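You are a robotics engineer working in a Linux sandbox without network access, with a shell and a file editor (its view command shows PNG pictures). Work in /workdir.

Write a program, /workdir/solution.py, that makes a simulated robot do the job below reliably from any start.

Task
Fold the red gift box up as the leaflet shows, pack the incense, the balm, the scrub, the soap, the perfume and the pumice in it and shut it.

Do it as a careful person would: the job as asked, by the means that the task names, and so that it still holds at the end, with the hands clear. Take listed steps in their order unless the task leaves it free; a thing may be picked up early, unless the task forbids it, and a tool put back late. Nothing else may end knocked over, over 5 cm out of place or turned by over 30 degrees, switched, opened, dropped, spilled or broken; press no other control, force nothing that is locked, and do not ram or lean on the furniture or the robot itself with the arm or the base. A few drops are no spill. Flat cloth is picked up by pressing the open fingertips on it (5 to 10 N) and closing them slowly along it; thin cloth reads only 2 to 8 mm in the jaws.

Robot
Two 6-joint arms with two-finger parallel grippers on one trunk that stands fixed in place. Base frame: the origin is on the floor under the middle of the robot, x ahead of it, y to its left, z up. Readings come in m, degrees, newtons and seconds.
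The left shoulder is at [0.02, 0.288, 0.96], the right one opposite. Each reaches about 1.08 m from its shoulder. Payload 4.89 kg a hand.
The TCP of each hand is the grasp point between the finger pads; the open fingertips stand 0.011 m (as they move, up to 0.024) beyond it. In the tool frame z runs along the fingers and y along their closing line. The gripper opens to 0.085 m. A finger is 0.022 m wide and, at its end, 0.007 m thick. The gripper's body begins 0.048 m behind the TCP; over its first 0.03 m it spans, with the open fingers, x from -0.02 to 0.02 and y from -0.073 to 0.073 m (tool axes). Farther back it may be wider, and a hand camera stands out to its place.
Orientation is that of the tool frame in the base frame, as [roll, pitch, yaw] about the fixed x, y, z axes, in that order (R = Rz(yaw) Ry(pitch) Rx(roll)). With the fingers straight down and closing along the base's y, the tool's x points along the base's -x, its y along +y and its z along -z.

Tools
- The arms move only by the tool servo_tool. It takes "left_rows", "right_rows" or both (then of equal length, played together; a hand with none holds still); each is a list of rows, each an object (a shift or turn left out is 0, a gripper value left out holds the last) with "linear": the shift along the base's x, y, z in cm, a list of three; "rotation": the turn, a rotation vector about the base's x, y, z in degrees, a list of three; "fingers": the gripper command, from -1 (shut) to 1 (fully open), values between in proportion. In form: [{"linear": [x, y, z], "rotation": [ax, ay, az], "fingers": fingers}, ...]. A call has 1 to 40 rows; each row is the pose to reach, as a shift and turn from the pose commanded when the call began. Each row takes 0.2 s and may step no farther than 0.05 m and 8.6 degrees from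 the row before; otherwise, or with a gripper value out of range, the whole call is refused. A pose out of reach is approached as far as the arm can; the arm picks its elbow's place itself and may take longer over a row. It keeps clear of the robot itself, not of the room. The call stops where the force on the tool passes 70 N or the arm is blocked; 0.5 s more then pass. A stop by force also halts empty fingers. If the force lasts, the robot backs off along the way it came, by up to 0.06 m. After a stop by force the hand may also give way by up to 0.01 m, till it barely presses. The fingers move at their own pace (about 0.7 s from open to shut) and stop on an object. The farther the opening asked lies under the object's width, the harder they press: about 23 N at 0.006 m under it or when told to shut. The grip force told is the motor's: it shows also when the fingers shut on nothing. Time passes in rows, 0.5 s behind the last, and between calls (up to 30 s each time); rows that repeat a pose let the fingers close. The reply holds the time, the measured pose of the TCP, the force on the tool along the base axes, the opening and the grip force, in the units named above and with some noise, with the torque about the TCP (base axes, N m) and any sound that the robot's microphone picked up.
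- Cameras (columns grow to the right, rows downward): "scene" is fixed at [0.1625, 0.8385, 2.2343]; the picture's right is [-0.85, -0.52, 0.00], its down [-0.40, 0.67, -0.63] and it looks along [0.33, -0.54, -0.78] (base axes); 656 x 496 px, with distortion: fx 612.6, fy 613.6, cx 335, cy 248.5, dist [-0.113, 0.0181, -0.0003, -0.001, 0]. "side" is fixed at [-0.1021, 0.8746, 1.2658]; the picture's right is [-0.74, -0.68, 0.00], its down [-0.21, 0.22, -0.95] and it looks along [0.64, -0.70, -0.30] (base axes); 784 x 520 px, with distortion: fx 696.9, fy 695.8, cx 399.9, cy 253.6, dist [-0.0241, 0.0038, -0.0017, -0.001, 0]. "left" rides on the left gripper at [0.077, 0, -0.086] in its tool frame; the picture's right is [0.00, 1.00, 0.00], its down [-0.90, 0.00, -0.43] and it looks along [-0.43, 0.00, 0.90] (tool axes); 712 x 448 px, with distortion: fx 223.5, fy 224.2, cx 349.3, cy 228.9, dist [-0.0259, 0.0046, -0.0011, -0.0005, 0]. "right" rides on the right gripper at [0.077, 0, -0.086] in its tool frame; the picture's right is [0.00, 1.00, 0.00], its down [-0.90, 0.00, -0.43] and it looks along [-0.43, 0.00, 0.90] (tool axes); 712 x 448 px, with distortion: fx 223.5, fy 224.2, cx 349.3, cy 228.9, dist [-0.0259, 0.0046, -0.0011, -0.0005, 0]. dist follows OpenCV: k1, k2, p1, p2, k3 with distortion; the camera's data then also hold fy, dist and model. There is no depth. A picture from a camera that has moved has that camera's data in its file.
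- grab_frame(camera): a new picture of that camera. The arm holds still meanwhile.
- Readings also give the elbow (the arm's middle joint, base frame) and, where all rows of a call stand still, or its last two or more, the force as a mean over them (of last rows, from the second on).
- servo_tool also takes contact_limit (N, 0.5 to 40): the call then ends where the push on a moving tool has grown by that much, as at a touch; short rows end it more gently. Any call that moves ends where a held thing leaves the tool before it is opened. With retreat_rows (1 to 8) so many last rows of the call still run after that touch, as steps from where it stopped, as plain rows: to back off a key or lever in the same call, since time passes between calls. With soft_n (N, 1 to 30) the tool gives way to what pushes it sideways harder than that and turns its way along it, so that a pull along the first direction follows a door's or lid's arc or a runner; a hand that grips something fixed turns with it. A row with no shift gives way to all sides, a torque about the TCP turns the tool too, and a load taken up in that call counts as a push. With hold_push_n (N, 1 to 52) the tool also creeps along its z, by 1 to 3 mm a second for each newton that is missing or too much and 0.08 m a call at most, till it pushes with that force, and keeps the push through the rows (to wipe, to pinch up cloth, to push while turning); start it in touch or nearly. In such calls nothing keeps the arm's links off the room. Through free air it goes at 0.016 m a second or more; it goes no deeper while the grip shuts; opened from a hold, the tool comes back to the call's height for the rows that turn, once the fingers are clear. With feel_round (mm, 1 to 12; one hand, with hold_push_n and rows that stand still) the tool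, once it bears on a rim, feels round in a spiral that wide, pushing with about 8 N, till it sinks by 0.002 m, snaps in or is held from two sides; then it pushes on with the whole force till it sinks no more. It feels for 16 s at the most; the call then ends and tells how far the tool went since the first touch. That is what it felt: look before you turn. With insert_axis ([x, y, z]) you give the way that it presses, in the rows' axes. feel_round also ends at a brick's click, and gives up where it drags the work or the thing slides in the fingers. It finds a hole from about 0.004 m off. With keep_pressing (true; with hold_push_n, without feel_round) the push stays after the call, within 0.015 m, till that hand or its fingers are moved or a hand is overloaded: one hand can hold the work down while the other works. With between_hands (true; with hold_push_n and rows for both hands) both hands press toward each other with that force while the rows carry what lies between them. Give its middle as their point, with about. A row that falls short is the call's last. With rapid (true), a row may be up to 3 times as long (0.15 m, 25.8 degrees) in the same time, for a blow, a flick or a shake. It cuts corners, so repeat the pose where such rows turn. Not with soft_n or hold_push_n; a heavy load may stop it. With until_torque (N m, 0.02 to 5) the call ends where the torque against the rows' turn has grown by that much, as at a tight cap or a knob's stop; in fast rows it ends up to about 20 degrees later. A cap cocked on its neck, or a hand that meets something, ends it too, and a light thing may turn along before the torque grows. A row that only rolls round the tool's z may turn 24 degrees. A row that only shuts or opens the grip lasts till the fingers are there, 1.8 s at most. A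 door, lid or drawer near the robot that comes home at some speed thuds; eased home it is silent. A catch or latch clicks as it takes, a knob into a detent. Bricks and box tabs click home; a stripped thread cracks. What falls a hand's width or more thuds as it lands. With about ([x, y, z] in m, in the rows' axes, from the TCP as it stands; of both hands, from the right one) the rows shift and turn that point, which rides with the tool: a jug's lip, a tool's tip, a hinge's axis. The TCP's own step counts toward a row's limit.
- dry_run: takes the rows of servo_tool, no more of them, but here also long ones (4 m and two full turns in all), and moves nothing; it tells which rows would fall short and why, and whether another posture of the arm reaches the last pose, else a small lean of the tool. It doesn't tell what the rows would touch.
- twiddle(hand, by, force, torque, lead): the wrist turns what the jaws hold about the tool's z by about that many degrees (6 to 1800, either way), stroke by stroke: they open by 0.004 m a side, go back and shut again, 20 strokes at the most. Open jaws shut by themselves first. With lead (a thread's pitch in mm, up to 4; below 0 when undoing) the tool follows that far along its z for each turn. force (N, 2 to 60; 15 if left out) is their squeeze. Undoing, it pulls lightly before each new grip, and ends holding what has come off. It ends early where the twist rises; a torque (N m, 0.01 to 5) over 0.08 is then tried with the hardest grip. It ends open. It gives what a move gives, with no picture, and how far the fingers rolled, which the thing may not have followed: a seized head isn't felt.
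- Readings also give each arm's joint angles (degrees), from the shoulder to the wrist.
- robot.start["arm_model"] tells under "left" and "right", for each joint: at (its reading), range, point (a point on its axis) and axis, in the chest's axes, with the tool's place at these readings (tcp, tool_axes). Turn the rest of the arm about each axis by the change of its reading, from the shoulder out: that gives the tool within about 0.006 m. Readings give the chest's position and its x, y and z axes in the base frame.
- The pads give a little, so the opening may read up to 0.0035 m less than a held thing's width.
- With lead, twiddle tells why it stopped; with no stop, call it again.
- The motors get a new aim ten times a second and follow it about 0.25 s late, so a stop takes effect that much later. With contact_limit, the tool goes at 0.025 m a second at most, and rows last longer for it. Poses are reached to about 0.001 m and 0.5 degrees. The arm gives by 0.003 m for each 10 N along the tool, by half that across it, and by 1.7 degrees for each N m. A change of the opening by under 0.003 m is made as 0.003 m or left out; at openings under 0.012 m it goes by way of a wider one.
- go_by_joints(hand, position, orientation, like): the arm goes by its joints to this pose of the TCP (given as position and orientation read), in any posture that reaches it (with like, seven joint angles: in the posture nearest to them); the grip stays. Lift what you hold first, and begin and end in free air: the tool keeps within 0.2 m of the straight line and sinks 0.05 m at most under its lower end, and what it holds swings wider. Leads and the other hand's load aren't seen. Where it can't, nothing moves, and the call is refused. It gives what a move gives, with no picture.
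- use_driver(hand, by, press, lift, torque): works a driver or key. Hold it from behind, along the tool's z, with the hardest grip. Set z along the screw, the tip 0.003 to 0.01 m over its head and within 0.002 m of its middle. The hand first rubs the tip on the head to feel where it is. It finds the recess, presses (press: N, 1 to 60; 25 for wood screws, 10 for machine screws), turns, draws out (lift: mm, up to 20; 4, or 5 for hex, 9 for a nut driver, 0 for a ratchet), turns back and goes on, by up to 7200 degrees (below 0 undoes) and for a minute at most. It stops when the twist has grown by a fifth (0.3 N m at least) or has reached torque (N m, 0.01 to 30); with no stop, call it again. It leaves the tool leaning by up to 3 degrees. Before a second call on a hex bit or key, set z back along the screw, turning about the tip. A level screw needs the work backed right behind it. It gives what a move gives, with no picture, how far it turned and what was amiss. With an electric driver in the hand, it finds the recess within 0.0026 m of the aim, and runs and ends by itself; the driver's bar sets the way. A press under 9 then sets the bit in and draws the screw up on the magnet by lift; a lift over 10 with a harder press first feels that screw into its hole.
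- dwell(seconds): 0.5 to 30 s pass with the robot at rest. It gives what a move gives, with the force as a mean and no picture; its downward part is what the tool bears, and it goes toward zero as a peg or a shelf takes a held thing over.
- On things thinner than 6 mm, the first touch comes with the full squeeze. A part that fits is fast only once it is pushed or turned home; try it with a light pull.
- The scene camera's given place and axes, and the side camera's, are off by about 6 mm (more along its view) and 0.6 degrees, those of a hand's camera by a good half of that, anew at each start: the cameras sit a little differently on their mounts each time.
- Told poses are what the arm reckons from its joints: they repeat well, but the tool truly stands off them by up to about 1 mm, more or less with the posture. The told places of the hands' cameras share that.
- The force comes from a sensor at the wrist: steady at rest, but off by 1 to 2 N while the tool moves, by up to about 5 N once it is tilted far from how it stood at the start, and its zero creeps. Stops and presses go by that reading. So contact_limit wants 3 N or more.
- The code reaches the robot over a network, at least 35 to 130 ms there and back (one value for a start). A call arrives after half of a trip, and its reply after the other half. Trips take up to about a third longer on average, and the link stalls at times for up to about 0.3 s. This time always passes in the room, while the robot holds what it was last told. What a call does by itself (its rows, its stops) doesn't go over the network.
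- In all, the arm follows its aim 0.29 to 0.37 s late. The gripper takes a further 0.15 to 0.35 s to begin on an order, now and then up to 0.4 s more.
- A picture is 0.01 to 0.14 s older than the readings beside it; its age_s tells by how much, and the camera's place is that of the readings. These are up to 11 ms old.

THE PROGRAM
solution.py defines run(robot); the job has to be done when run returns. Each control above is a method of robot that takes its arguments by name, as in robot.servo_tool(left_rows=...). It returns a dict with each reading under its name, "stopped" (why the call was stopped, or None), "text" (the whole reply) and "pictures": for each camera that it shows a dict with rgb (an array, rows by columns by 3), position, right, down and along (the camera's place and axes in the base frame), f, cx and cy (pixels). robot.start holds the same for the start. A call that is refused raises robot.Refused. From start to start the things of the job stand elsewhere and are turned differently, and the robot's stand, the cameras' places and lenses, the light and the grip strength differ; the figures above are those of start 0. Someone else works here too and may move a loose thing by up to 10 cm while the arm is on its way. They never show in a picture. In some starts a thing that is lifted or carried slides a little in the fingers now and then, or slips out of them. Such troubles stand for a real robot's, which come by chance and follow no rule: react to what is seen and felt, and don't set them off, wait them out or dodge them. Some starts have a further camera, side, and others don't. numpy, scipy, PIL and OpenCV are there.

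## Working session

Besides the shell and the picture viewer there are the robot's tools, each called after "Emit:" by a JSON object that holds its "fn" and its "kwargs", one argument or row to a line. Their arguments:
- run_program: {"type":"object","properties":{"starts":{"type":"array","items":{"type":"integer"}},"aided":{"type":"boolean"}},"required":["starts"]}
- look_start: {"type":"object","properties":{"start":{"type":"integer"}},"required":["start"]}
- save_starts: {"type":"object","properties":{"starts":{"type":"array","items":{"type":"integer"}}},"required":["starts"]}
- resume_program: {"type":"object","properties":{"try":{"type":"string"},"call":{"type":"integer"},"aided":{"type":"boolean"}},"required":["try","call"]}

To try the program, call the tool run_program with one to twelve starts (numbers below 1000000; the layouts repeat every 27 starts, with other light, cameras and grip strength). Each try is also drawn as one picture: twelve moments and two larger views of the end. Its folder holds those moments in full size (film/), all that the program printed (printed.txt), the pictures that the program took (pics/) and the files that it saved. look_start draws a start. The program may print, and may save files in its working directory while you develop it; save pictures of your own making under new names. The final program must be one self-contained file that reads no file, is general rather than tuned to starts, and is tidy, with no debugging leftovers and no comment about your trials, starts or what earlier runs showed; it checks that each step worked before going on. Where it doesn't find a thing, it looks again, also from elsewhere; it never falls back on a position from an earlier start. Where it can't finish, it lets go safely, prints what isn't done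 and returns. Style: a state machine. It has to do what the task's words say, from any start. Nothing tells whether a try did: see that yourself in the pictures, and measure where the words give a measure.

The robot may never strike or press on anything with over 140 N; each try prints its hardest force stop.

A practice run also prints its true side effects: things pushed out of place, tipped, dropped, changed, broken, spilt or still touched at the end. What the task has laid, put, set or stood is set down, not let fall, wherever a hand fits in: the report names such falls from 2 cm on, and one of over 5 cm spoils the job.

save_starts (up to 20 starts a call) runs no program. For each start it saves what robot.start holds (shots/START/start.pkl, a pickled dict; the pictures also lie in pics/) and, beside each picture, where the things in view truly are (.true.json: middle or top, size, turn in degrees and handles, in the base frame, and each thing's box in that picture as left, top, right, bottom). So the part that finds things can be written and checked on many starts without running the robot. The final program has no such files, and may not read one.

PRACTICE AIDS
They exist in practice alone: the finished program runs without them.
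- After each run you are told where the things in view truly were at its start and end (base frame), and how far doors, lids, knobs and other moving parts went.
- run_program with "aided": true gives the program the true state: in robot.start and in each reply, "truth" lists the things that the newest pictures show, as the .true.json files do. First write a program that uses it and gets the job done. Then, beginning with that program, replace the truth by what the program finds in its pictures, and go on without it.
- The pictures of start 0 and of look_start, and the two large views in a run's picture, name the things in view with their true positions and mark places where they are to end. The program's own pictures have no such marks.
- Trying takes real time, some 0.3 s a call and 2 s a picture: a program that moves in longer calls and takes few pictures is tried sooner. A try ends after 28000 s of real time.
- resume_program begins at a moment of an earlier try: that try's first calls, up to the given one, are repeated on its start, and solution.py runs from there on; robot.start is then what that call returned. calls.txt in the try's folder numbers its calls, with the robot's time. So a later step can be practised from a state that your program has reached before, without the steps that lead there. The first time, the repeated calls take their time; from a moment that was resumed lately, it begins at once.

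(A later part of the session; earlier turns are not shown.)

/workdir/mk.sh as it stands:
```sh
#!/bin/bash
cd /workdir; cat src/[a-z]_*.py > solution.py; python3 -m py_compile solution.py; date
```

```bash
cd /workdir
cut -c1-210 runs/023_start3/printed.txt | tail -28; grep -h -m2 -i "heard" runs/023_start3/printed.txt | head -3; cat runs/023_start3/solution.py | sed -n '/^def run/,$p'; cut -c1-200 runs/031_start3/printed.txt | tail -32; sed -n '/^def run/,$p' runs/031_start3/solution.py
```

```text
[start] t=268.4  [0.699, 0.041, 0.741] -178.0 0 rs=74 ls=70 rbe=88 lbe=88 fw=44 wt=1 iw=1
[side gripped 0.0028] t=276.8 [-1.6 -0.8  0.3] [0.698, 0.041, 0.741] -178.0 0 ls=92 rfe=88 lfe=88 lbe=88 fw=43 wt=1 iw=1
[side held 0.0032] t=279.8 [ 2.1 -0.5 14.7] [0.699, 0.041, 0.741] -178.0 0 ls=92 rfe=88 lfe=88 lbe=88 fw=43 wt=1 iw=1
[held] t=279.8  [0.699, 0.041, 0.741] -178.0 0 ls=92 rfe=88 lfe=88 lbe=88 fw=43 wt=1 iw=1
[wall] t=287.0 [-0.6 -1.4 -0.3] [0.7, 0.041, 0.741] -178.0 0 ls=92 rfe=89 lfe=90 lbe=88 fw=87 wt=4 iw=3
[roll] t=291.4 [-0.2 -2.4  5.5] [0.7, 0.041, 0.741] -178.0 0 rs=83 ls=92 rfe=111 lfe=90 lbe=88 fw=90 wt=66 iw=18
[turned] t=294.9 [-0.8 -1.   3.8] [0.7, 0.041, 0.741] -178.0 0 rs=84 ls=92 rfe=111 lfe=90 lbe=88 fw=90 wt=68 iw=17
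[down] t=298.1 [0.3 0.2 3.1] [0.7, 0.041, 0.741] -178.0 0 rs=88 ls=92 rfe=91 lfe=90 lbe=88 fw=89 wt=75 iw=70
[z 0.014 w 0.0308] t=299.7 [-1.6  1.3  0.9] [0.7, 0.041, 0.741] -178.0 0 rs=88 ls=92 rfe=90 lfe=90 lbe=88 fw=88 wt=76 iw=74
[z 0.016 w 0.0204] t=301.6 [-1.8  2.3 -0.9] [0.7, 0.041, 0.742] -178.0 0 rs=88 ls=92 rfe=90 lfe=90 lbe=88 fw=88 wt=76 iw=88
[z 0.018 w 0.0140] t=303.4 [-2.2  2.7 -3.9] [0.7, 0.042, 0.742] -179.0 0 rs=88 ls=92 rfe=90 lfe=90 lbe=88 fw=89 wt=72 iw=101
[z 0.019 w 0.0092] t=305.4 [ 1.3 -0.3 -3.8] [0.7, 0.041, 0.743] -178.0 1 rs=88 ls=92 rfe=90 lfe=90 lbe=88 fw=90 wt=70 iw=110
[z 0.014 w 0.0092] t=307.3 [ 2.6 -1.4  1.1] [0.7, 0.042, 0.741] -179.0 0 rs=88 ls=92 rfe=90 lfe=90 lbe=88 fw=90 wt=70 iw=111
[side free] t=310.3 [-1.5 -0.6 -0.4] [0.702, 0.041, 0.742] -179.0 0 rs=88 ls=92 rfe=90 lfe=90 lbe=88 fw=90 wt=70 iw=111
[top [-0.0001 -0.0006 -0.0051]] t=316.7 [0.4 0.2 8.7] [0.701, 0.041, 0.742] -178.0 0 rs=88 ls=92 rfe=90 lfe=90 lbe=88 fw=90 wt=70 iw=111
[top [-0.0003 -0.0007 -0.0053]] t=319.5 [ 3.2  1.6 17.3] [0.702, 0.041, 0.742] -178.0 0 rs=88 ls=92 rfe=90 lfe=90 lbe=88 fw=90 wt=70 iw=110
[top [-0.0006 -0.0005 -0.0056]] t=322.4 [ 5.1  0.5 26. ] [0.702, 0.041, 0.742] -178.0 0 rs=88 ls=92 rfe=90 lfe=90 lbe=88 fw=90 wt=70 iw=110
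[top [-0.0007 -0.0001 -0.0063]] t=328.2 [ 5.7  2.5 36.2] [0.702, 0.041, 0.742] -178.0 0 rs=89 ls=92 rfe=90 lfe=90 lbe=88 fw=90 wt=78 iw=102
[pull [-0.0009 -0.0002 -0.0068] [-4.78 -2.52 35.03]] t=329.6 [-3.2 -1.3  8.1] [0.702, 0.041, 0.742] -178.0 0 rs=89 ls=92 rfe=90 lfe=90 lbe=88 fw=90 wt=82 iw=99 heard: click, click
[pull [-0.0009  0.0003 -0.0077] [-3.87 -2.78 33.49]] t=331.0 [-1.  -2.1 15.7] [0.702, 0.041, 0.742] -178.0 0 rs=89 ls=92 rfe=90 lfe=90 lbe=88 fw=90 wt=89 iw=91
[pull [-0.0009 -0.     -0.0083] [-2.86 -2.76 31.84]] t=332.5 [ 1.1 -3.1 22.8] [0.702, 0.041, 0.742] -178.0 0 rs=90 ls=92 rfe=90 lfe=90 lbe=88 fw=90 wt=94 iw=86
[open] t=336.6 [-0.2  0.1  0.2] [0.703, 0.041, 0.742] -178.0 0 rs=90 ls=92 rfe=90 lfe=90 lbe=88 fw=90 wt=95 iw=86
[front up] t=338.3 [ 3.8  1.3 32.6] [0.703, 0.042, 0.742] -178.0 0 rs=90 ls=92 rfe=90 lfe=90 lbe=88 fw=90 wt=95 iw=86
[back up] t=339.9 [-1.3 -0.5 -0.3] [0.703, 0.042, 0.742] -178.0 0 rs=90 ls=92 rfe=90 lfe=90 lbe=88 fw=89 wt=94 iw=86
[front] t=339.9  [0.703, 0.042, 0.742] -178.0 0 rs=90 ls=92 rfe=90 lfe=90 lbe=88 fw=89 wt=94 iw=86
[pull [-0.0009 -0.0002 -0.0068] [-4.78 -2.52 35.03]] t=329.6 [-3.2 -1.3  8.1] [0.702, 0.041, 0.742] -178.0 0 rs=89 ls=92 rfe=90 lfe=90 lbe=88 fw=90 wt=82 iw=99 heard: click, click
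def run(robot):
    J=dev_job(robot)
    J.let_go(J.back)
    J.hold_side(J.back)
    look(J,'held'); J.box=true_box(J)
    J.roll_front()
    J.seat_tabs()
[held] t=512.6  [0.684, 0.042, 0.741] -178.0 0 rs=90 rbe=88 lbe=88 wt=93 iw=86 bw=40 flap=51 rw=91
[press] t=520.5 [ 1.6 -3.7 16.5] [0.685, 0.045, 0.741] -179.0 0 rs=90 ls=91 fw=90 wt=93 iw=86 flap=51 rw=91
[held] t=520.5  [0.685, 0.045, 0.741] -179.0 0 rs=90 ls=91 rbe=88 fw=90 wt=93 iw=86 flap=51 rw=91
[upright] t=528.9 [-1.8  0.3 -0.5] [0.685, 0.044, 0.741] -179.0 0 rs=90 ls=91 fw=90 wt=93 iw=86 lid=7 flap=51 rw=91 lw=94
[lid] t=533.9  [0.685, 0.044, 0.741] -179.0 0 rbe=90 fw=90 wt=93 iw=86 bw=90 lid=59 flap=51 rw=91 lw=94
[free] t=537.7 [-1.3 -0.3  0.9] [0.685, 0.047, 0.741] -179.0 0 rbe=90 lbe=90 wt=93 iw=86 bw=90 lid=58 flap=51 rw=91 lw=94
[taken] t=539.7 [-0.1 -0.1 -0.2] [0.685, 0.046, 0.741] -179.0 0 rbe=90 fw=89 wt=93 iw=86 bw=90 lid=66 flap=52 rw=91 lw=94
[backed] t=544.4 [-1.5  0.7 -0.4] [0.685, 0.044, 0.742] -179.0 0 rbe=90 lbe=90 fw=89 wt=93 iw=86 bw=90 lid=65 flap=56 rw=91
[tuck 24 70 [ 1.63 -1.12 -0.51]] t=545.8 [ 0.2 -1.9  0.5] [0.685, 0.044, 0.741] -179.0 0 rbe=90 lbe=90 fw=89 wt=93 iw=86 bw=90 lid=66 flap=68 rw=91
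[tuck 23 82 [ 1.69 -2.1  -0.5 ]] t=547.3 [-0.1 -2.7  1.1] [0.685, 0.044, 0.741] -179.0 0 rbe=90 lbe=90 fw=89 wt=93 iw=86 bw=90 lid=67 flap=78 rw=91
[tuck 22 94 [ 1.62 -2.81 -0.47]] t=548.7 [-0.6 -3.8  0.9] [0.685, 0.044, 0.741] -179.0 0 rbe=90 lbe=90 fw=89 wt=93 iw=86 bw=90 lid=68 flap=89 lw=94
[tuck 20 104 [ 1.65 -3.65 -0.48]] t=550.1 [ 0.1 -3.7  1.2] [0.685, 0.044, 0.741] -179.0 0 rbe=90 lbe=90 fw=89 wt=93 iw=86 bw=90 lid=70 flap=100 lw=94
[tuck 17 106 [ 1.71 -3.91 -0.5 ]] t=551.6 [ 0.4 -3.8  0.8] [0.685, 0.044, 0.741] -179.0 0 rbe=90 lbe=90 fw=89 wt=93 iw=86 bw=90 lid=74 flap=102 lw=94
[tuck 14 104 [ 1.69 -3.08 -0.53]] t=553.0 [ 0.3 -2.5  0.4] [0.685, 0.044, 0.741] -179.0 0 rbe=90 lbe=90 fw=89 wt=93 iw=86 bw=90 lid=76 flap=100 lw=94
[tuck 11 99 [ 1.69 -2.61 -0.49]] t=554.6 [-0.3 -2.5  1. ] [0.686, 0.044, 0.741] -179.0 0 rbe=90 lbe=90 fw=89 wt=93 iw=86 bw=90 lid=79 flap=96 lw=94
[off] t=556.5 [ 0.4  0.2 -0.7] [0.685, 0.048, 0.741] -179.0 0 rbe=89 lbe=89 fw=89 wt=93 iw=86 bw=86 lid=82 flap=92 lw=94
[above] t=558.3 [-0.2  0.2 -0.3] [0.685, 0.048, 0.741] -179.0 0 rbe=89 lbe=89 fw=89 wt=93 iw=86 bw=86 lid=82 flap=92 rw=91
[down] t=560.9 [-0.3 -0.3  0.4] [0.685, 0.048, 0.741] -179.0 0 rbe=89 lbe=90 fw=89 wt=93 iw=86 bw=87 lid=91 flap=88 lw=93
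Traceback (most recent call last):
  File "solution.py", line 602, in run
    J.shut()
    ~~~~~~^^
  File "solution.py", line 545, in shut
    arms.lean_on(holder, -UP, 15, 3300, 0.008)
    ~~~~~~~~~~~~^^^^^^^^^^^^^^^^^^^^^^^^^^^^^^
  File "solution.py", line 182, in lean_on
    raise Trouble("the %s hand felt nothing to push on" % hand)
<run_path>.Trouble: the left hand felt nothing to push on
def run(robot):
    J=dev_job(robot)
    J.hold(J.front, -0.02, 0.18, 25)
    look(J,'held'); J.box=true_box(J)
    J.crease_flap(100)
    J.raise_back()
    J.let_go(J.front)
    look(J,'held'); J.box=true_box(J)
    J.hold_rim(J.front,20)
    look(J,'held'); J.box=true_box(J)
    J.shut()
```

```bash
cd /workdir && cat mk.sh && wc -l src/* && cat src/x_dev.py
```

```text
#!/bin/bash
# mk.sh [dev [STOP_STATE|-] [state.pkl]]   (no args: the final program)
cd /workdir; cat src/[a-w]_*.py > solution.py
if [ "$1" = dev ]; then cat src/x_dev.py >> solution.py
python3 - "$2" "$3" >> solution.py <<'P'
import sys,pickle
stop,f=sys.argv[1:3]; h=''
if f:
    st=pickle.load(open(f,'rb')); st['n']=int(f[-7:-4]); h=pickle.dumps(st).hex()
print('STOP=%r\nRESUME=%r'%('' if stop=='-' else stop,h))
P
fi
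python3 -m py_compile solution.py; date
   66 src/a_geom.py
  168 src/b_arms.py
   97 src/c_model.py
  273 src/d_vision.py
   83 src/e_scene.py
  297 src/f_fold.py
  154 src/g_pack.py
  336 src/h_job.py
   69 src/x_dev.py
 1543 total


# ---- dev only ----
import time, pickle
np.set_printoptions(precision=4,suppress=True,linewidth=200)
SHORT={'right side':'rs','left side':'ls','right front ear':'rfe','left front ear':'lfe','right back ear':'rbe','left back ear':'lbe','front wall':'fw','wall top':'wt','inner wall':'iw','back wall':'bw','lid':'lid','lid flap':'flap','right lid wing':'rw','left lid wing':'lw'}
PIV={'right side':(.1015,0),'left side':(-.1015,0),'right front ear':(.1266,-.0783),'left front ear':(-.1266,-.0783),'right back ear':(.1266,.0783),'left back ear':(-.1266,.0783),'front wall':(0,-.0815),'wall top':(0,-.1306),'inner wall':(0,-.1374),'back wall':(0,.0815),'lid':(0,.1305),'lid flap':(0,.2835),'right lid wing':(.097,.2072),'left lid wing':(-.097,.2072)}
TRUE={}; LOG=open('log.txt','w'); NOW={'t':0,'n':0}
def log(*a): print('%4d %5.0f'%(NOW['n'],NOW['t']),*a,file=LOG,flush=True)
def note(r):
    NOW['n']+=1; NOW['t']=r.get('time',NOW['t']); t=r.get('truth') or []
    if isinstance(t,dict): t=t.get('things',t)
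    NOW['new']={x['name'].replace('red gift box ','').replace('red gift ',''):x for x in t}; TRUE.update(NOW['new'])
def angles(T): return ' '.join(f"{s}={T[n]['now']:.0f}" for n,s in SHORT.items() if n in T and abs(T[n]['now'])>0.7)
def true_box():
    T=NOW['new']; b=TRUE['box']; a=np.radians(b['yaw']); c=np.array(b['centre'][:2])
    N=[n for n in PIV if n in T and T[n]['pivot'][2]<0.7445 and not ('ear' in n)]
    P=np.array([(0,0)]+[PIV[n] for n in N]); Q=np.array([c]+[T[n]['pivot'][:2] for n in N])
    x=least_squares(lambda x: np.r_[(P@turn(UP,np.degrees(x[2]))[:2,:2].T+x[:2]-Q).ravel(),0.06*(x[2]-a)],np.r_[c,a]).x
    return Box([x[0],x[1],0.74],np.degrees(x[2])+90)
class Spy:
    def __init__(s,r): s.r=r; s.start=r.start; s.Refused=r.Refused; s.job=None
    def grab_frame(s,**k):
        r=s.r.grab_frame(**k); note(r); return r
    def servo_tool(s,**k):
        r=s.r.servo_tool(**k); note(r)
        import inspect
        who='<'.join([f.function for f in inspect.stack(0)[2:9] if f.function not in ('play','move','move_both','arrive','run','wrapped','<module>','_run_code','_run_module_code','run_path')][:2])
        H=[h for h in HANDS if h+'_rows' in k]; b=TRUE.get('box',{}); ax=s.job.box.axes if s.job and s.job.box else np.eye(3)
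        log('  .',who,*['%s F%s w%.1f'%(h[0],np.round(np.array(r.get(h+'_mean force') or r[h+'_ft_force'])@ax,0),1000*r[h+'_opening']) for h in H],b.get('centre'),b.get('yaw'),angles(NOW['new']),r['stopped'] or '',*[l for l in r['text'].split('\n') if 'heard' in l])
        return r
def spy(cls,name,after):
    f=getattr(cls,name)
    def wrapped(self,*a,**k):
        t=time.time(); r=f(self,*a,**k); after(self,r,a,time.time()-t); return r
    setattr(cls,name,wrapped)
def a_track(s,r,a,dt):
    b=s.box; e=''
    if 'box' in TRUE: t=true_box(); e='err %s %.2f'%((1000*(b.origin-t.origin)).round(1),b.heading-t.heading)
    log('track',len(a[0]),b.origin,'%.1f'%b.heading,e,'moved %.1f'%(1000*r),{k:round(float(v)) for k,v in b.angles.items() if abs(v)>0.5},'|',angles(TRUE),'%.1fs'%dt)
def ierr(it):
    if it is None: return 'None'
    e=''
    if it.name in TRUE: T=TRUE[it.name]; e=' err %s %.0f'%((1000*(it.p[:2]-T['centre'][:2])).round(0),0 if is_tin(it.name) else (it.yaw-T['yaw']+90)%180-90)
    return '%s %s %.0f s%.2f%s'%(it.name,it.p.round(3),it.yaw,it.score,e)
spy(Scene,'track',a_track)
spy(Scene,'sight',lambda s,r,a,dt: log('sight',ierr(r),'uv',r and s.box.local(r.p).round(3),'%.1fs'%dt))
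spy(Scene,'find_items',lambda s,r,a,dt: log('items','%.1fs'%dt,'table %.4f %.3f'%(s.table.z,s.table.edge),np.round(s.table.ends,3),*['\n           '+ierr(i) for i in s.items.values()]))
spy(Packer,'hover',lambda s,r,a,dt: log('hover',a[0],r,'%.1fs'%dt))
spy(Packer,'spot_for',lambda s,r,a,dt: log('spot',r.p,r.yaw,'%.1fs'%dt))
spy(Packer,'slot_for',lambda s,r,a,dt: log('slot',r and (s.scene.box.local(r.p).round(3),round(r.yaw)),'%.1fs'%dt))
spy(Packer,'set_down',lambda s,r,a,dt: log('set',a[0].name,TRUE.get(a[0].name)))
spy(Job,'after_trouble',lambda s,r,a,dt: log('TROUBLE',a[0],a[1],'->',r))
def save(job,nxt):
    sc=job.scene
    st=dict(state=nxt,mounts=sc.mounts,table=sc.table and vars(sc.table),box=sc.box and (sc.box.origin,sc.box.heading,sc.box.angles),clutter=sc.clutter,items={k:tuple(v) for k,v in sc.items.items()},resume=job.resume,packed=job.packed,model=job.arms.robot.start['arm_model'])
    pickle.dump(st,open('state_%03d.pkl'%NOW['n'],'wb')); log('STATE ->',nxt,{c:(1000*m).round(1).tolist() for c,m in sc.mounts.items() if m.any()} if nxt=='align' else '')
for _n in STATES: spy(Job,_n,lambda s,r,a,dt: save(s,r))
def run(robot):
    robot=Spy(robot); state='survey'
    st=pickle.loads(bytes.fromhex(RESUME)) if RESUME else None
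    if st: robot.start.setdefault('arm_model',st['model']); NOW['n']=st['n']
    job=robot.job=Job(robot)
    if st:
        sc=job.scene; state=st['state']; sc.mounts.update(st['mounts']); sc.table=Table.__new__(Table); vars(sc.table).update(st['table'])
        sc.box=Box(*st['box']); sc.clutter=st['clutter']; sc.items={k:Item(*v) for k,v in st['items'].items()}; job.resume=st['resume']; job.packed=st['packed']
    if STOP:
        setattr(job,STOP,lambda: None)
    job.run(state)
```

```bash
cd /workdir && cat src/a_geom.py src/b_arms.py src/c_model.py
```

```text
import itertools
import re
from collections import Counter, namedtuple

import cv2
import numpy as np
from scipy.optimize import least_squares
from scipy.spatial import cKDTree
from scipy.spatial.transform import Rotation

HANDS = ("left", "right")
UP = np.array([0.0, 0.0, 1.0])
AHEAD = np.array([1.0, 0.0, 0.0])
HALF_FINGER, PAD = 0.011, 0.007  # half a finger's width, and its thickness
Pose = namedtuple("Pose", "p R w")  # TCP position, tool axes as columns, opening


class Trouble(Exception):
    """A step did not work."""


class Astray(Trouble):
    """The box doesn't lie where it can be worked on."""


def unit(v):
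    v = np.asarray(v, float)
    return v / np.linalg.norm(v)


def turn(axis, degrees):
    return Rotation.from_rotvec(unit(axis) * np.radians(degrees)).as_matrix()


def cs(degrees):
    return np.cos(np.radians(degrees)), np.sin(np.radians(degrees))


def tool_axes(fingers, camera):
    """Tool orientation from where the fingers point and the side that the camera is on."""
    z = unit(fingers)
    x = unit(camera - z * (camera @ z))
    return np.column_stack([x, np.cross(z, x), z])


def tip_reach(opening):
    """How far the fingertips stand beyond the TCP; they swing forward as they close."""
    return np.sqrt(0.0575 ** 2 - (opening / 2 - 0.0057) ** 2) - 0.033


def tips_at(point, R, opening):
    """The pose that puts the middle between the two fingertips' ends at a point."""
    return Pose(point - R[:, 2] * tip_reach(opening), R, opening)


def tips_of(pose):
    return pose.p + pose.R[:, 2] * tip_reach(pose.w)


def shifted(pose, by):
    return pose._replace(p=pose.p + by)


def steps(a, b, size):
    """Values after a, up to and including b, at most `size` apart."""
    return np.linspace(a, b, int(np.ceil(abs(b - a) / size - 1e-9)) + 1)[1:]


class Chain:
    """One arm's kinematics, from the robot's own arm model."""

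    def __init__(self, model, chest):
        self.used = [i for i, axis in enumerate(model["axis"]) if any(axis)]
        self.angles, self.limits, self.axes = (np.array(model[key])[self.used] for key in ("at", "range", "axis"))
        self.points = np.array(model["point"])[self.used] + chest
        self.tcp, self.tool = np.array(model["tcp"]) + chest, np.array(model["tool_axes"]).T

    def forward(self, joints):
        R, shift, points, axes = np.eye(3), np.zeros(3), [], []
        for point, axis, change in zip(self.points, self.axes, joints - self.angles):
            points.append(R @ point + shift)
            axes.append(R @ axis)
            joint = turn(axis, change)
            shift, R = shift + R @ (point - joint @ point), R @ joint
        return R @ self.tcp + shift, R @ self.tool, np.array(points), np.array(axes)

    def solve(self, pose):
        """Joint angles for a pose, or None where it is out of reach or near a joint's limit."""
        joints = self.angles.copy()
        for _ in range(40):
            p, R, points, axes = self.forward(joints)
            error = np.r_[pose.p - p, 0.3 * Rotation.from_matrix(pose.R @ R.T).as_rotvec()]
            if np.linalg.norm(error) < 2e-4:
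                joints[5] = (joints[5] + 180) % 360 - 180
                inside = (joints > self.limits[:, 0] + 4) & (joints < self.limits[:, 1] - 4)
                return joints if inside.all() else None
            J = np.vstack([np.cross(axes, p - points).T, 0.3 * axes.T])
            change = np.degrees(J.T @ np.linalg.solve(J @ J.T + 1e-4 * np.eye(6), error))
            joints += change * min(1, 25 / np.abs(change[:5]).max())
        return None


class Arms:
    """Plays paths of absolute poses and keeps track of what each hand was last told."""

    def __init__(self, robot):
        self.robot = robot
        self.last = robot.start
        self.aim = {hand: self.measured(hand) for hand in HANDS}
        self.pressing, self.carrying, self.clicks = {}, False, 0
        self.chain = {hand: Chain(robot.start["arm_model"][hand], robot.start["chest position"]) for hand in HANDS}

    def measured(self, hand):
        R = Rotation.from_euler("xyz", self.last[hand + "_orientation"], degrees=True).as_matrix()
        return Pose(np.array(self.last[hand + "_position"]), R, self.last[hand + "_opening"])

    def force(self, hand):
        return np.array(self.last.get(hand + "_mean force") or self.last[hand + "_ft_force"])

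    def sync(self, hand):
        """Go on from where the hand really is."""
        self.aim[hand] = self.measured(hand)._replace(w=self.aim[hand].w)

    def reaches(self, hand, pose, ends):
        """Whether the arm gets to a pose with its elbow bent and its forearm between two y."""
        joints = self.chain[hand].solve(pose)
        return joints is not None and joints[2] > 14 and ends[0] < self.chain[hand].forward(joints)[2][3, 1] < ends[1]

    def halfway(self, hand, goal):
        """An orientation on the way to a pose that keeps the wrist within its range."""
        chain = self.chain[hand]
        joints = chain.solve(goal)
        if joints is None:
            raise Trouble("the %s hand can't reach %s" % (hand, goal.p.round(3)))
        return chain.forward((joints + np.array(self.last[hand + "_joint angles"])[chain.used]) / 2)[1]

    def rows_through(self, hand, poses, step=0.04, swing=8.0):
        rows, a = [], self.aim[hand]
        for b in poses:
            spin = Rotation.from_matrix(b.R @ a.R.T).as_rotvec()
            n = max(np.linalg.norm(b.p - a.p) / step, np.degrees(np.linalg.norm(spin)) / swing, 1)
            for t in steps(0, 1, 1 / n):
                rows.append(Pose(a.p + t * (b.p - a.p), Rotation.from_rotvec(t * spin).as_matrix() @ a.R, b.w))
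            a = b
        return rows

    def _call(self, chunk, options):
        rows = {}
        for hand, poses in chunk.items():
            origin = self.aim[hand]
            rows[hand + "_rows"] = [{
                "linear": (100 * (pose.p - origin.p)).tolist(),
                "rotation": Rotation.from_matrix(pose.R @ origin.R.T).as_rotvec(degrees=True).tolist(),
                "fingers": float(np.clip(pose.w / 0.0425 - 1, -1, 1))} for pose in poses]
        self.last = self.robot.servo_tool(**rows, **options)
        self.clicks += len(re.findall(r"\bclick\b", self.last["text"]))
        for hand, poses in chunk.items():
            self.aim[hand] = poses[-1]
        return self.last["stopped"]

    def play(self, paths, **options):
        """Play rows for one or both hands. Returns why it stopped early, or None."""
        length = max(len(rows) for rows in paths.values())
        paths = {hand: rows + rows[-1:] * (length - len(rows)) for hand, rows in paths.items()}
        while length:
            count = min(length, 40)
            for hand, rows in paths.items():
                turned = [Rotation.from_matrix(pose.R @ self.aim[hand].R.T).magnitude() for pose in rows[:count]]
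                count = next((i for i, angle in enumerate(turned) if angle > 2.9), count)
            stop = self._call({hand: rows[:count] for hand, rows in paths.items()}, options)
            if stop:
                for hand in paths:
                    self.sync(hand)
                self.press_again([hand for hand in self.pressing if hand not in paths])
                if self.carrying or "left the tool" not in stop:
                    return stop
                count = min(int(re.search(r"row (\d+)", stop).group(1)), count)
                paths = {hand: self.rows_through(hand, rows[count - 1:]) for hand, rows in paths.items()}
                return self.play(paths, **options)
            for hand in paths:
                give = 0.012 + np.linalg.norm(self.force(hand)) / 1200
                if np.linalg.norm(self.measured(hand).p - self.aim[hand].p) > give:
                    self.sync(hand)
                    return "the %s hand fell short" % hand
            paths = {hand: rows[count:] for hand, rows in paths.items()}
            length -= count
        return None

    def press_again(self, hands):
        """A stop of one hand makes the other give way too."""
        for hand in hands:
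            self.sync(hand)
            self._call({hand: self.rows_through(hand, [self.pressing[hand]], step=0.005)}, {})

    def lean_on(self, hand, way, force, stiffness, reach):
        """Step along a direction until the hand pushes with a force. Returns how far it went to the first touch."""
        free, gone, push = self.force(hand), 0.0, 0.0
        while push < 0.85 * force:
            if gone > reach + force / stiffness:
                raise Trouble("the %s hand felt nothing to push on" % hand)
            step = (force - push) / stiffness
            self.move(hand, shifted(self.aim[hand], way * step), step=0.004, rest=3)
            gone, push = gone + step, (free - self.force(hand)) @ way
        return gone - push / stiffness

    def move_both(self, paths, step=0.04, swing=8.0, rest=0, **options):
        """Move hands through lists of poses; `rest` rows at the end stand still and give a mean force."""
        rows = {hand: self.rows_through(hand, poses, step, swing) for hand, poses in paths.items()}
        stop = self.play({hand: poses + poses[-1:] * rest for hand, poses in rows.items()}, **options)
        if stop:
            raise Trouble(stop)

    def move(self, hand, *poses, **options):
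        self.move_both({hand: poses}, **options)

    def arrive(self, hand, *poses, **options):
        """Move through free air and come to rest."""
        self.move(hand, *poses, rest=3, **options)
        self.sync(hand)

    def way_over(self, hand, pose, z):
        """Poses that lead up to a level, across and down to a pose."""
        a, b = (q._replace(p=np.append(q.p[:2], max(q.p[2], z))) for q in (self.aim[hand], pose))
        return [a, Pose((a.p + b.p) / 2, self.halfway(hand, pose), b.w), b, pose]

    def grip(self, hand, opening):
        self.move(hand, self.aim[hand]._replace(w=opening))

    def touch(self, hand, by, limit=4.0, step=0.003):
        """Feel along a shift until something is touched; tells whether it was."""
        stop = self.play({hand: self.rows_through(hand, [shifted(self.aim[hand], by)], step)}, contact_limit=limit)
        if stop and "left the tool" in stop:
            raise Trouble(stop)
        return stop is not None


# The blank, in metres. u runs from the floor panel's middle toward the robot, v toward the lid.
CARD = 0.003
FLOOR_U, FLOOR_V, EAR_V, LID_V, FLAP_V, WING_U = 0.1015, 0.0815, 0.0783, 0.1305, 0.2835, 0.097
WALL, WALL_TOP, INNER_WALL, WING, FLAP = 0.049, 0.007, 0.046, 0.0395, 0.0405
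Panel = namedtuple("Panel", "parent hinge out outline")


def blank_panels():
    """Each panel's parent, a point on its crease, the way it lies from there, and its convex outline."""
    def panel(parent, hinge, out, *outline):
        return Panel(parent, np.r_[hinge, CARD / 2], np.r_[out, 0.0], np.array(outline))

    def strip(parent, start, end, half, end_half=None):
        far = end_half or half
        return panel(parent, (0, start), (0, np.sign(end - start)), (-half, start), (half, start), (far, end), (-far, end))

    ridge, rim = -FLOOR_V - WALL - WALL_TOP, FLOOR_U + WALL
    panels = {"floor": strip(None, -FLOOR_V, FLOOR_V, FLOOR_U),
              "front wall": strip("floor", -FLOOR_V, -FLOOR_V - WALL, FLOOR_U),
              "wall top": strip("front wall", -FLOOR_V - WALL, ridge, 0.0985),
              "inner wall": strip("wall top", ridge, ridge - INNER_WALL, 0.0985),
              "back wall": strip("floor", FLOOR_V, LID_V, FLOOR_U),
              "lid": strip("back wall", LID_V, FLAP_V, WING_U),
              "flap": strip("lid", FLAP_V, FLAP_V + FLAP, 0.092, 0.080)}
    for name, s in (("near", 1), ("far", -1)):
        def mirrored(parent, hinge, out, *outline):
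            return panel(parent, *(np.multiply(point, (s, 1)) for point in (hinge, out) + outline))
        panels[name + " side"] = mirrored("floor", (FLOOR_U, 0), (1, 0), (FLOOR_U, -EAR_V), (rim, -EAR_V), (rim, EAR_V), (FLOOR_U, EAR_V))
        for end, t, tip in (("front", -1, 0.1363), ("back", 1, 0.1343)):
            outline = (0.104, EAR_V), (0.1485, EAR_V), (0.1485, tip - 0.016), (0.1385, tip), (0.104, tip)
            panels["%s %s ear" % (name, end)] = mirrored(name + " side", (0, t * EAR_V), (0, t), *[(u, t * v) for u, v in outline])
        outline = (WING_U, 0.1365), (0.111, 0.1445), (0.125, 0.159), (WING_U + WING, 0.182), (WING_U + WING, 0.261), (WING_U, 0.276)
        panels[name + " wing"] = mirrored("lid", (WING_U, 0), (1, 0), *outline)
        outline = (0.039, 0), (0.0725, 0), (0.0725, 0.003), (0.039, 0.003)
        panels[name + " tab"] = mirrored("inner wall", (0, 0), (0, -1), *[(u, ridge - INNER_WALL - v) for u, v in outline])
    return panels


def blank_edges(spacing=0.007):
    """Points along the edges of both faces of each panel: the panel's index, the point, its face's and its rim's normal."""
    edges = []
    for index, panel in enumerate(PANELS.values()):
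        for a, b in zip(panel.outline, np.roll(panel.outline, 1, axis=0)):
            rim = unit(np.cross(np.r_[b - a, 0], UP))
            rim *= np.sign(rim[:2] @ (a - panel.outline.mean(axis=0)))
            count = int(np.linalg.norm(b - a) / spacing)
            for t in (np.arange(count) + 1) / (count + 1):
                edges += [(index, np.r_[a + t * (b - a), z], face, rim) for z, face in ((0, -UP), (CARD, UP))]
    return [np.array(column) for column in zip(*edges)]


PANELS = blank_panels()
EDGE_PANEL, EDGE_POINT, EDGE_FACE, EDGE_RIM = blank_edges()


class Box:
    """Where the box lies and how far each crease is bent, in degrees."""

    def __init__(self, origin, heading, angles=None):
        self.origin, self.heading = np.array(origin, float), (heading + 180) % 360 - 180
        self.angles = dict.fromkeys(PANELS, 0.0) if angles is None else dict(angles)
        self.V = np.array([*cs(heading), 0.0])
        self.U = np.cross(self.V, UP) * np.sign(-self.V[1])
        self.axes = np.column_stack([self.U, self.V, UP])

    def at(self, u, v, z=0.0):
        return self.origin + self.axes @ [u, v, z]

    def local(self, point):
        return (point - self.origin) @ self.axes

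    def changed(self, changes):
        """A copy with amounts added to "x", "y", "z", "heading" or a panel's angle."""
        angles = {name: angle + changes.get(name, 0) for name, angle in self.angles.items()}
        return Box(self.origin + [changes.get(key, 0) for key in "xyz"], self.heading + changes.get("heading", 0), angles)

    def placements(self):
        """Each panel's turn and shift from the flat blank into the room."""
        placed = {None: (self.axes, self.origin)}
        for name, panel in PANELS.items():
            R, shift = placed[panel.parent]
            if self.angles[name]:
                bend = turn(np.cross(panel.out, UP), self.angles[name])
                R, shift = R @ bend, shift + R @ (panel.hinge - bend @ panel.hinge)
            placed[name] = R, shift
        return [np.array(column) for column in zip(*(placed[name] for name in PANELS))]

    def edges(self):
        turns, shifts = self.placements()
        return np.einsum("nij,nj->ni", turns[EDGE_PANEL], EDGE_POINT) + shifts[EDGE_PANEL]

    def corners(self):
        """The corners of both faces, panel by panel."""
        return [np.array([(u, v, z) for u, v in panel.outline for z in (0, CARD)]) @ R.T + shift
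                for panel, R, shift in zip(PANELS.values(), *self.placements())]
```

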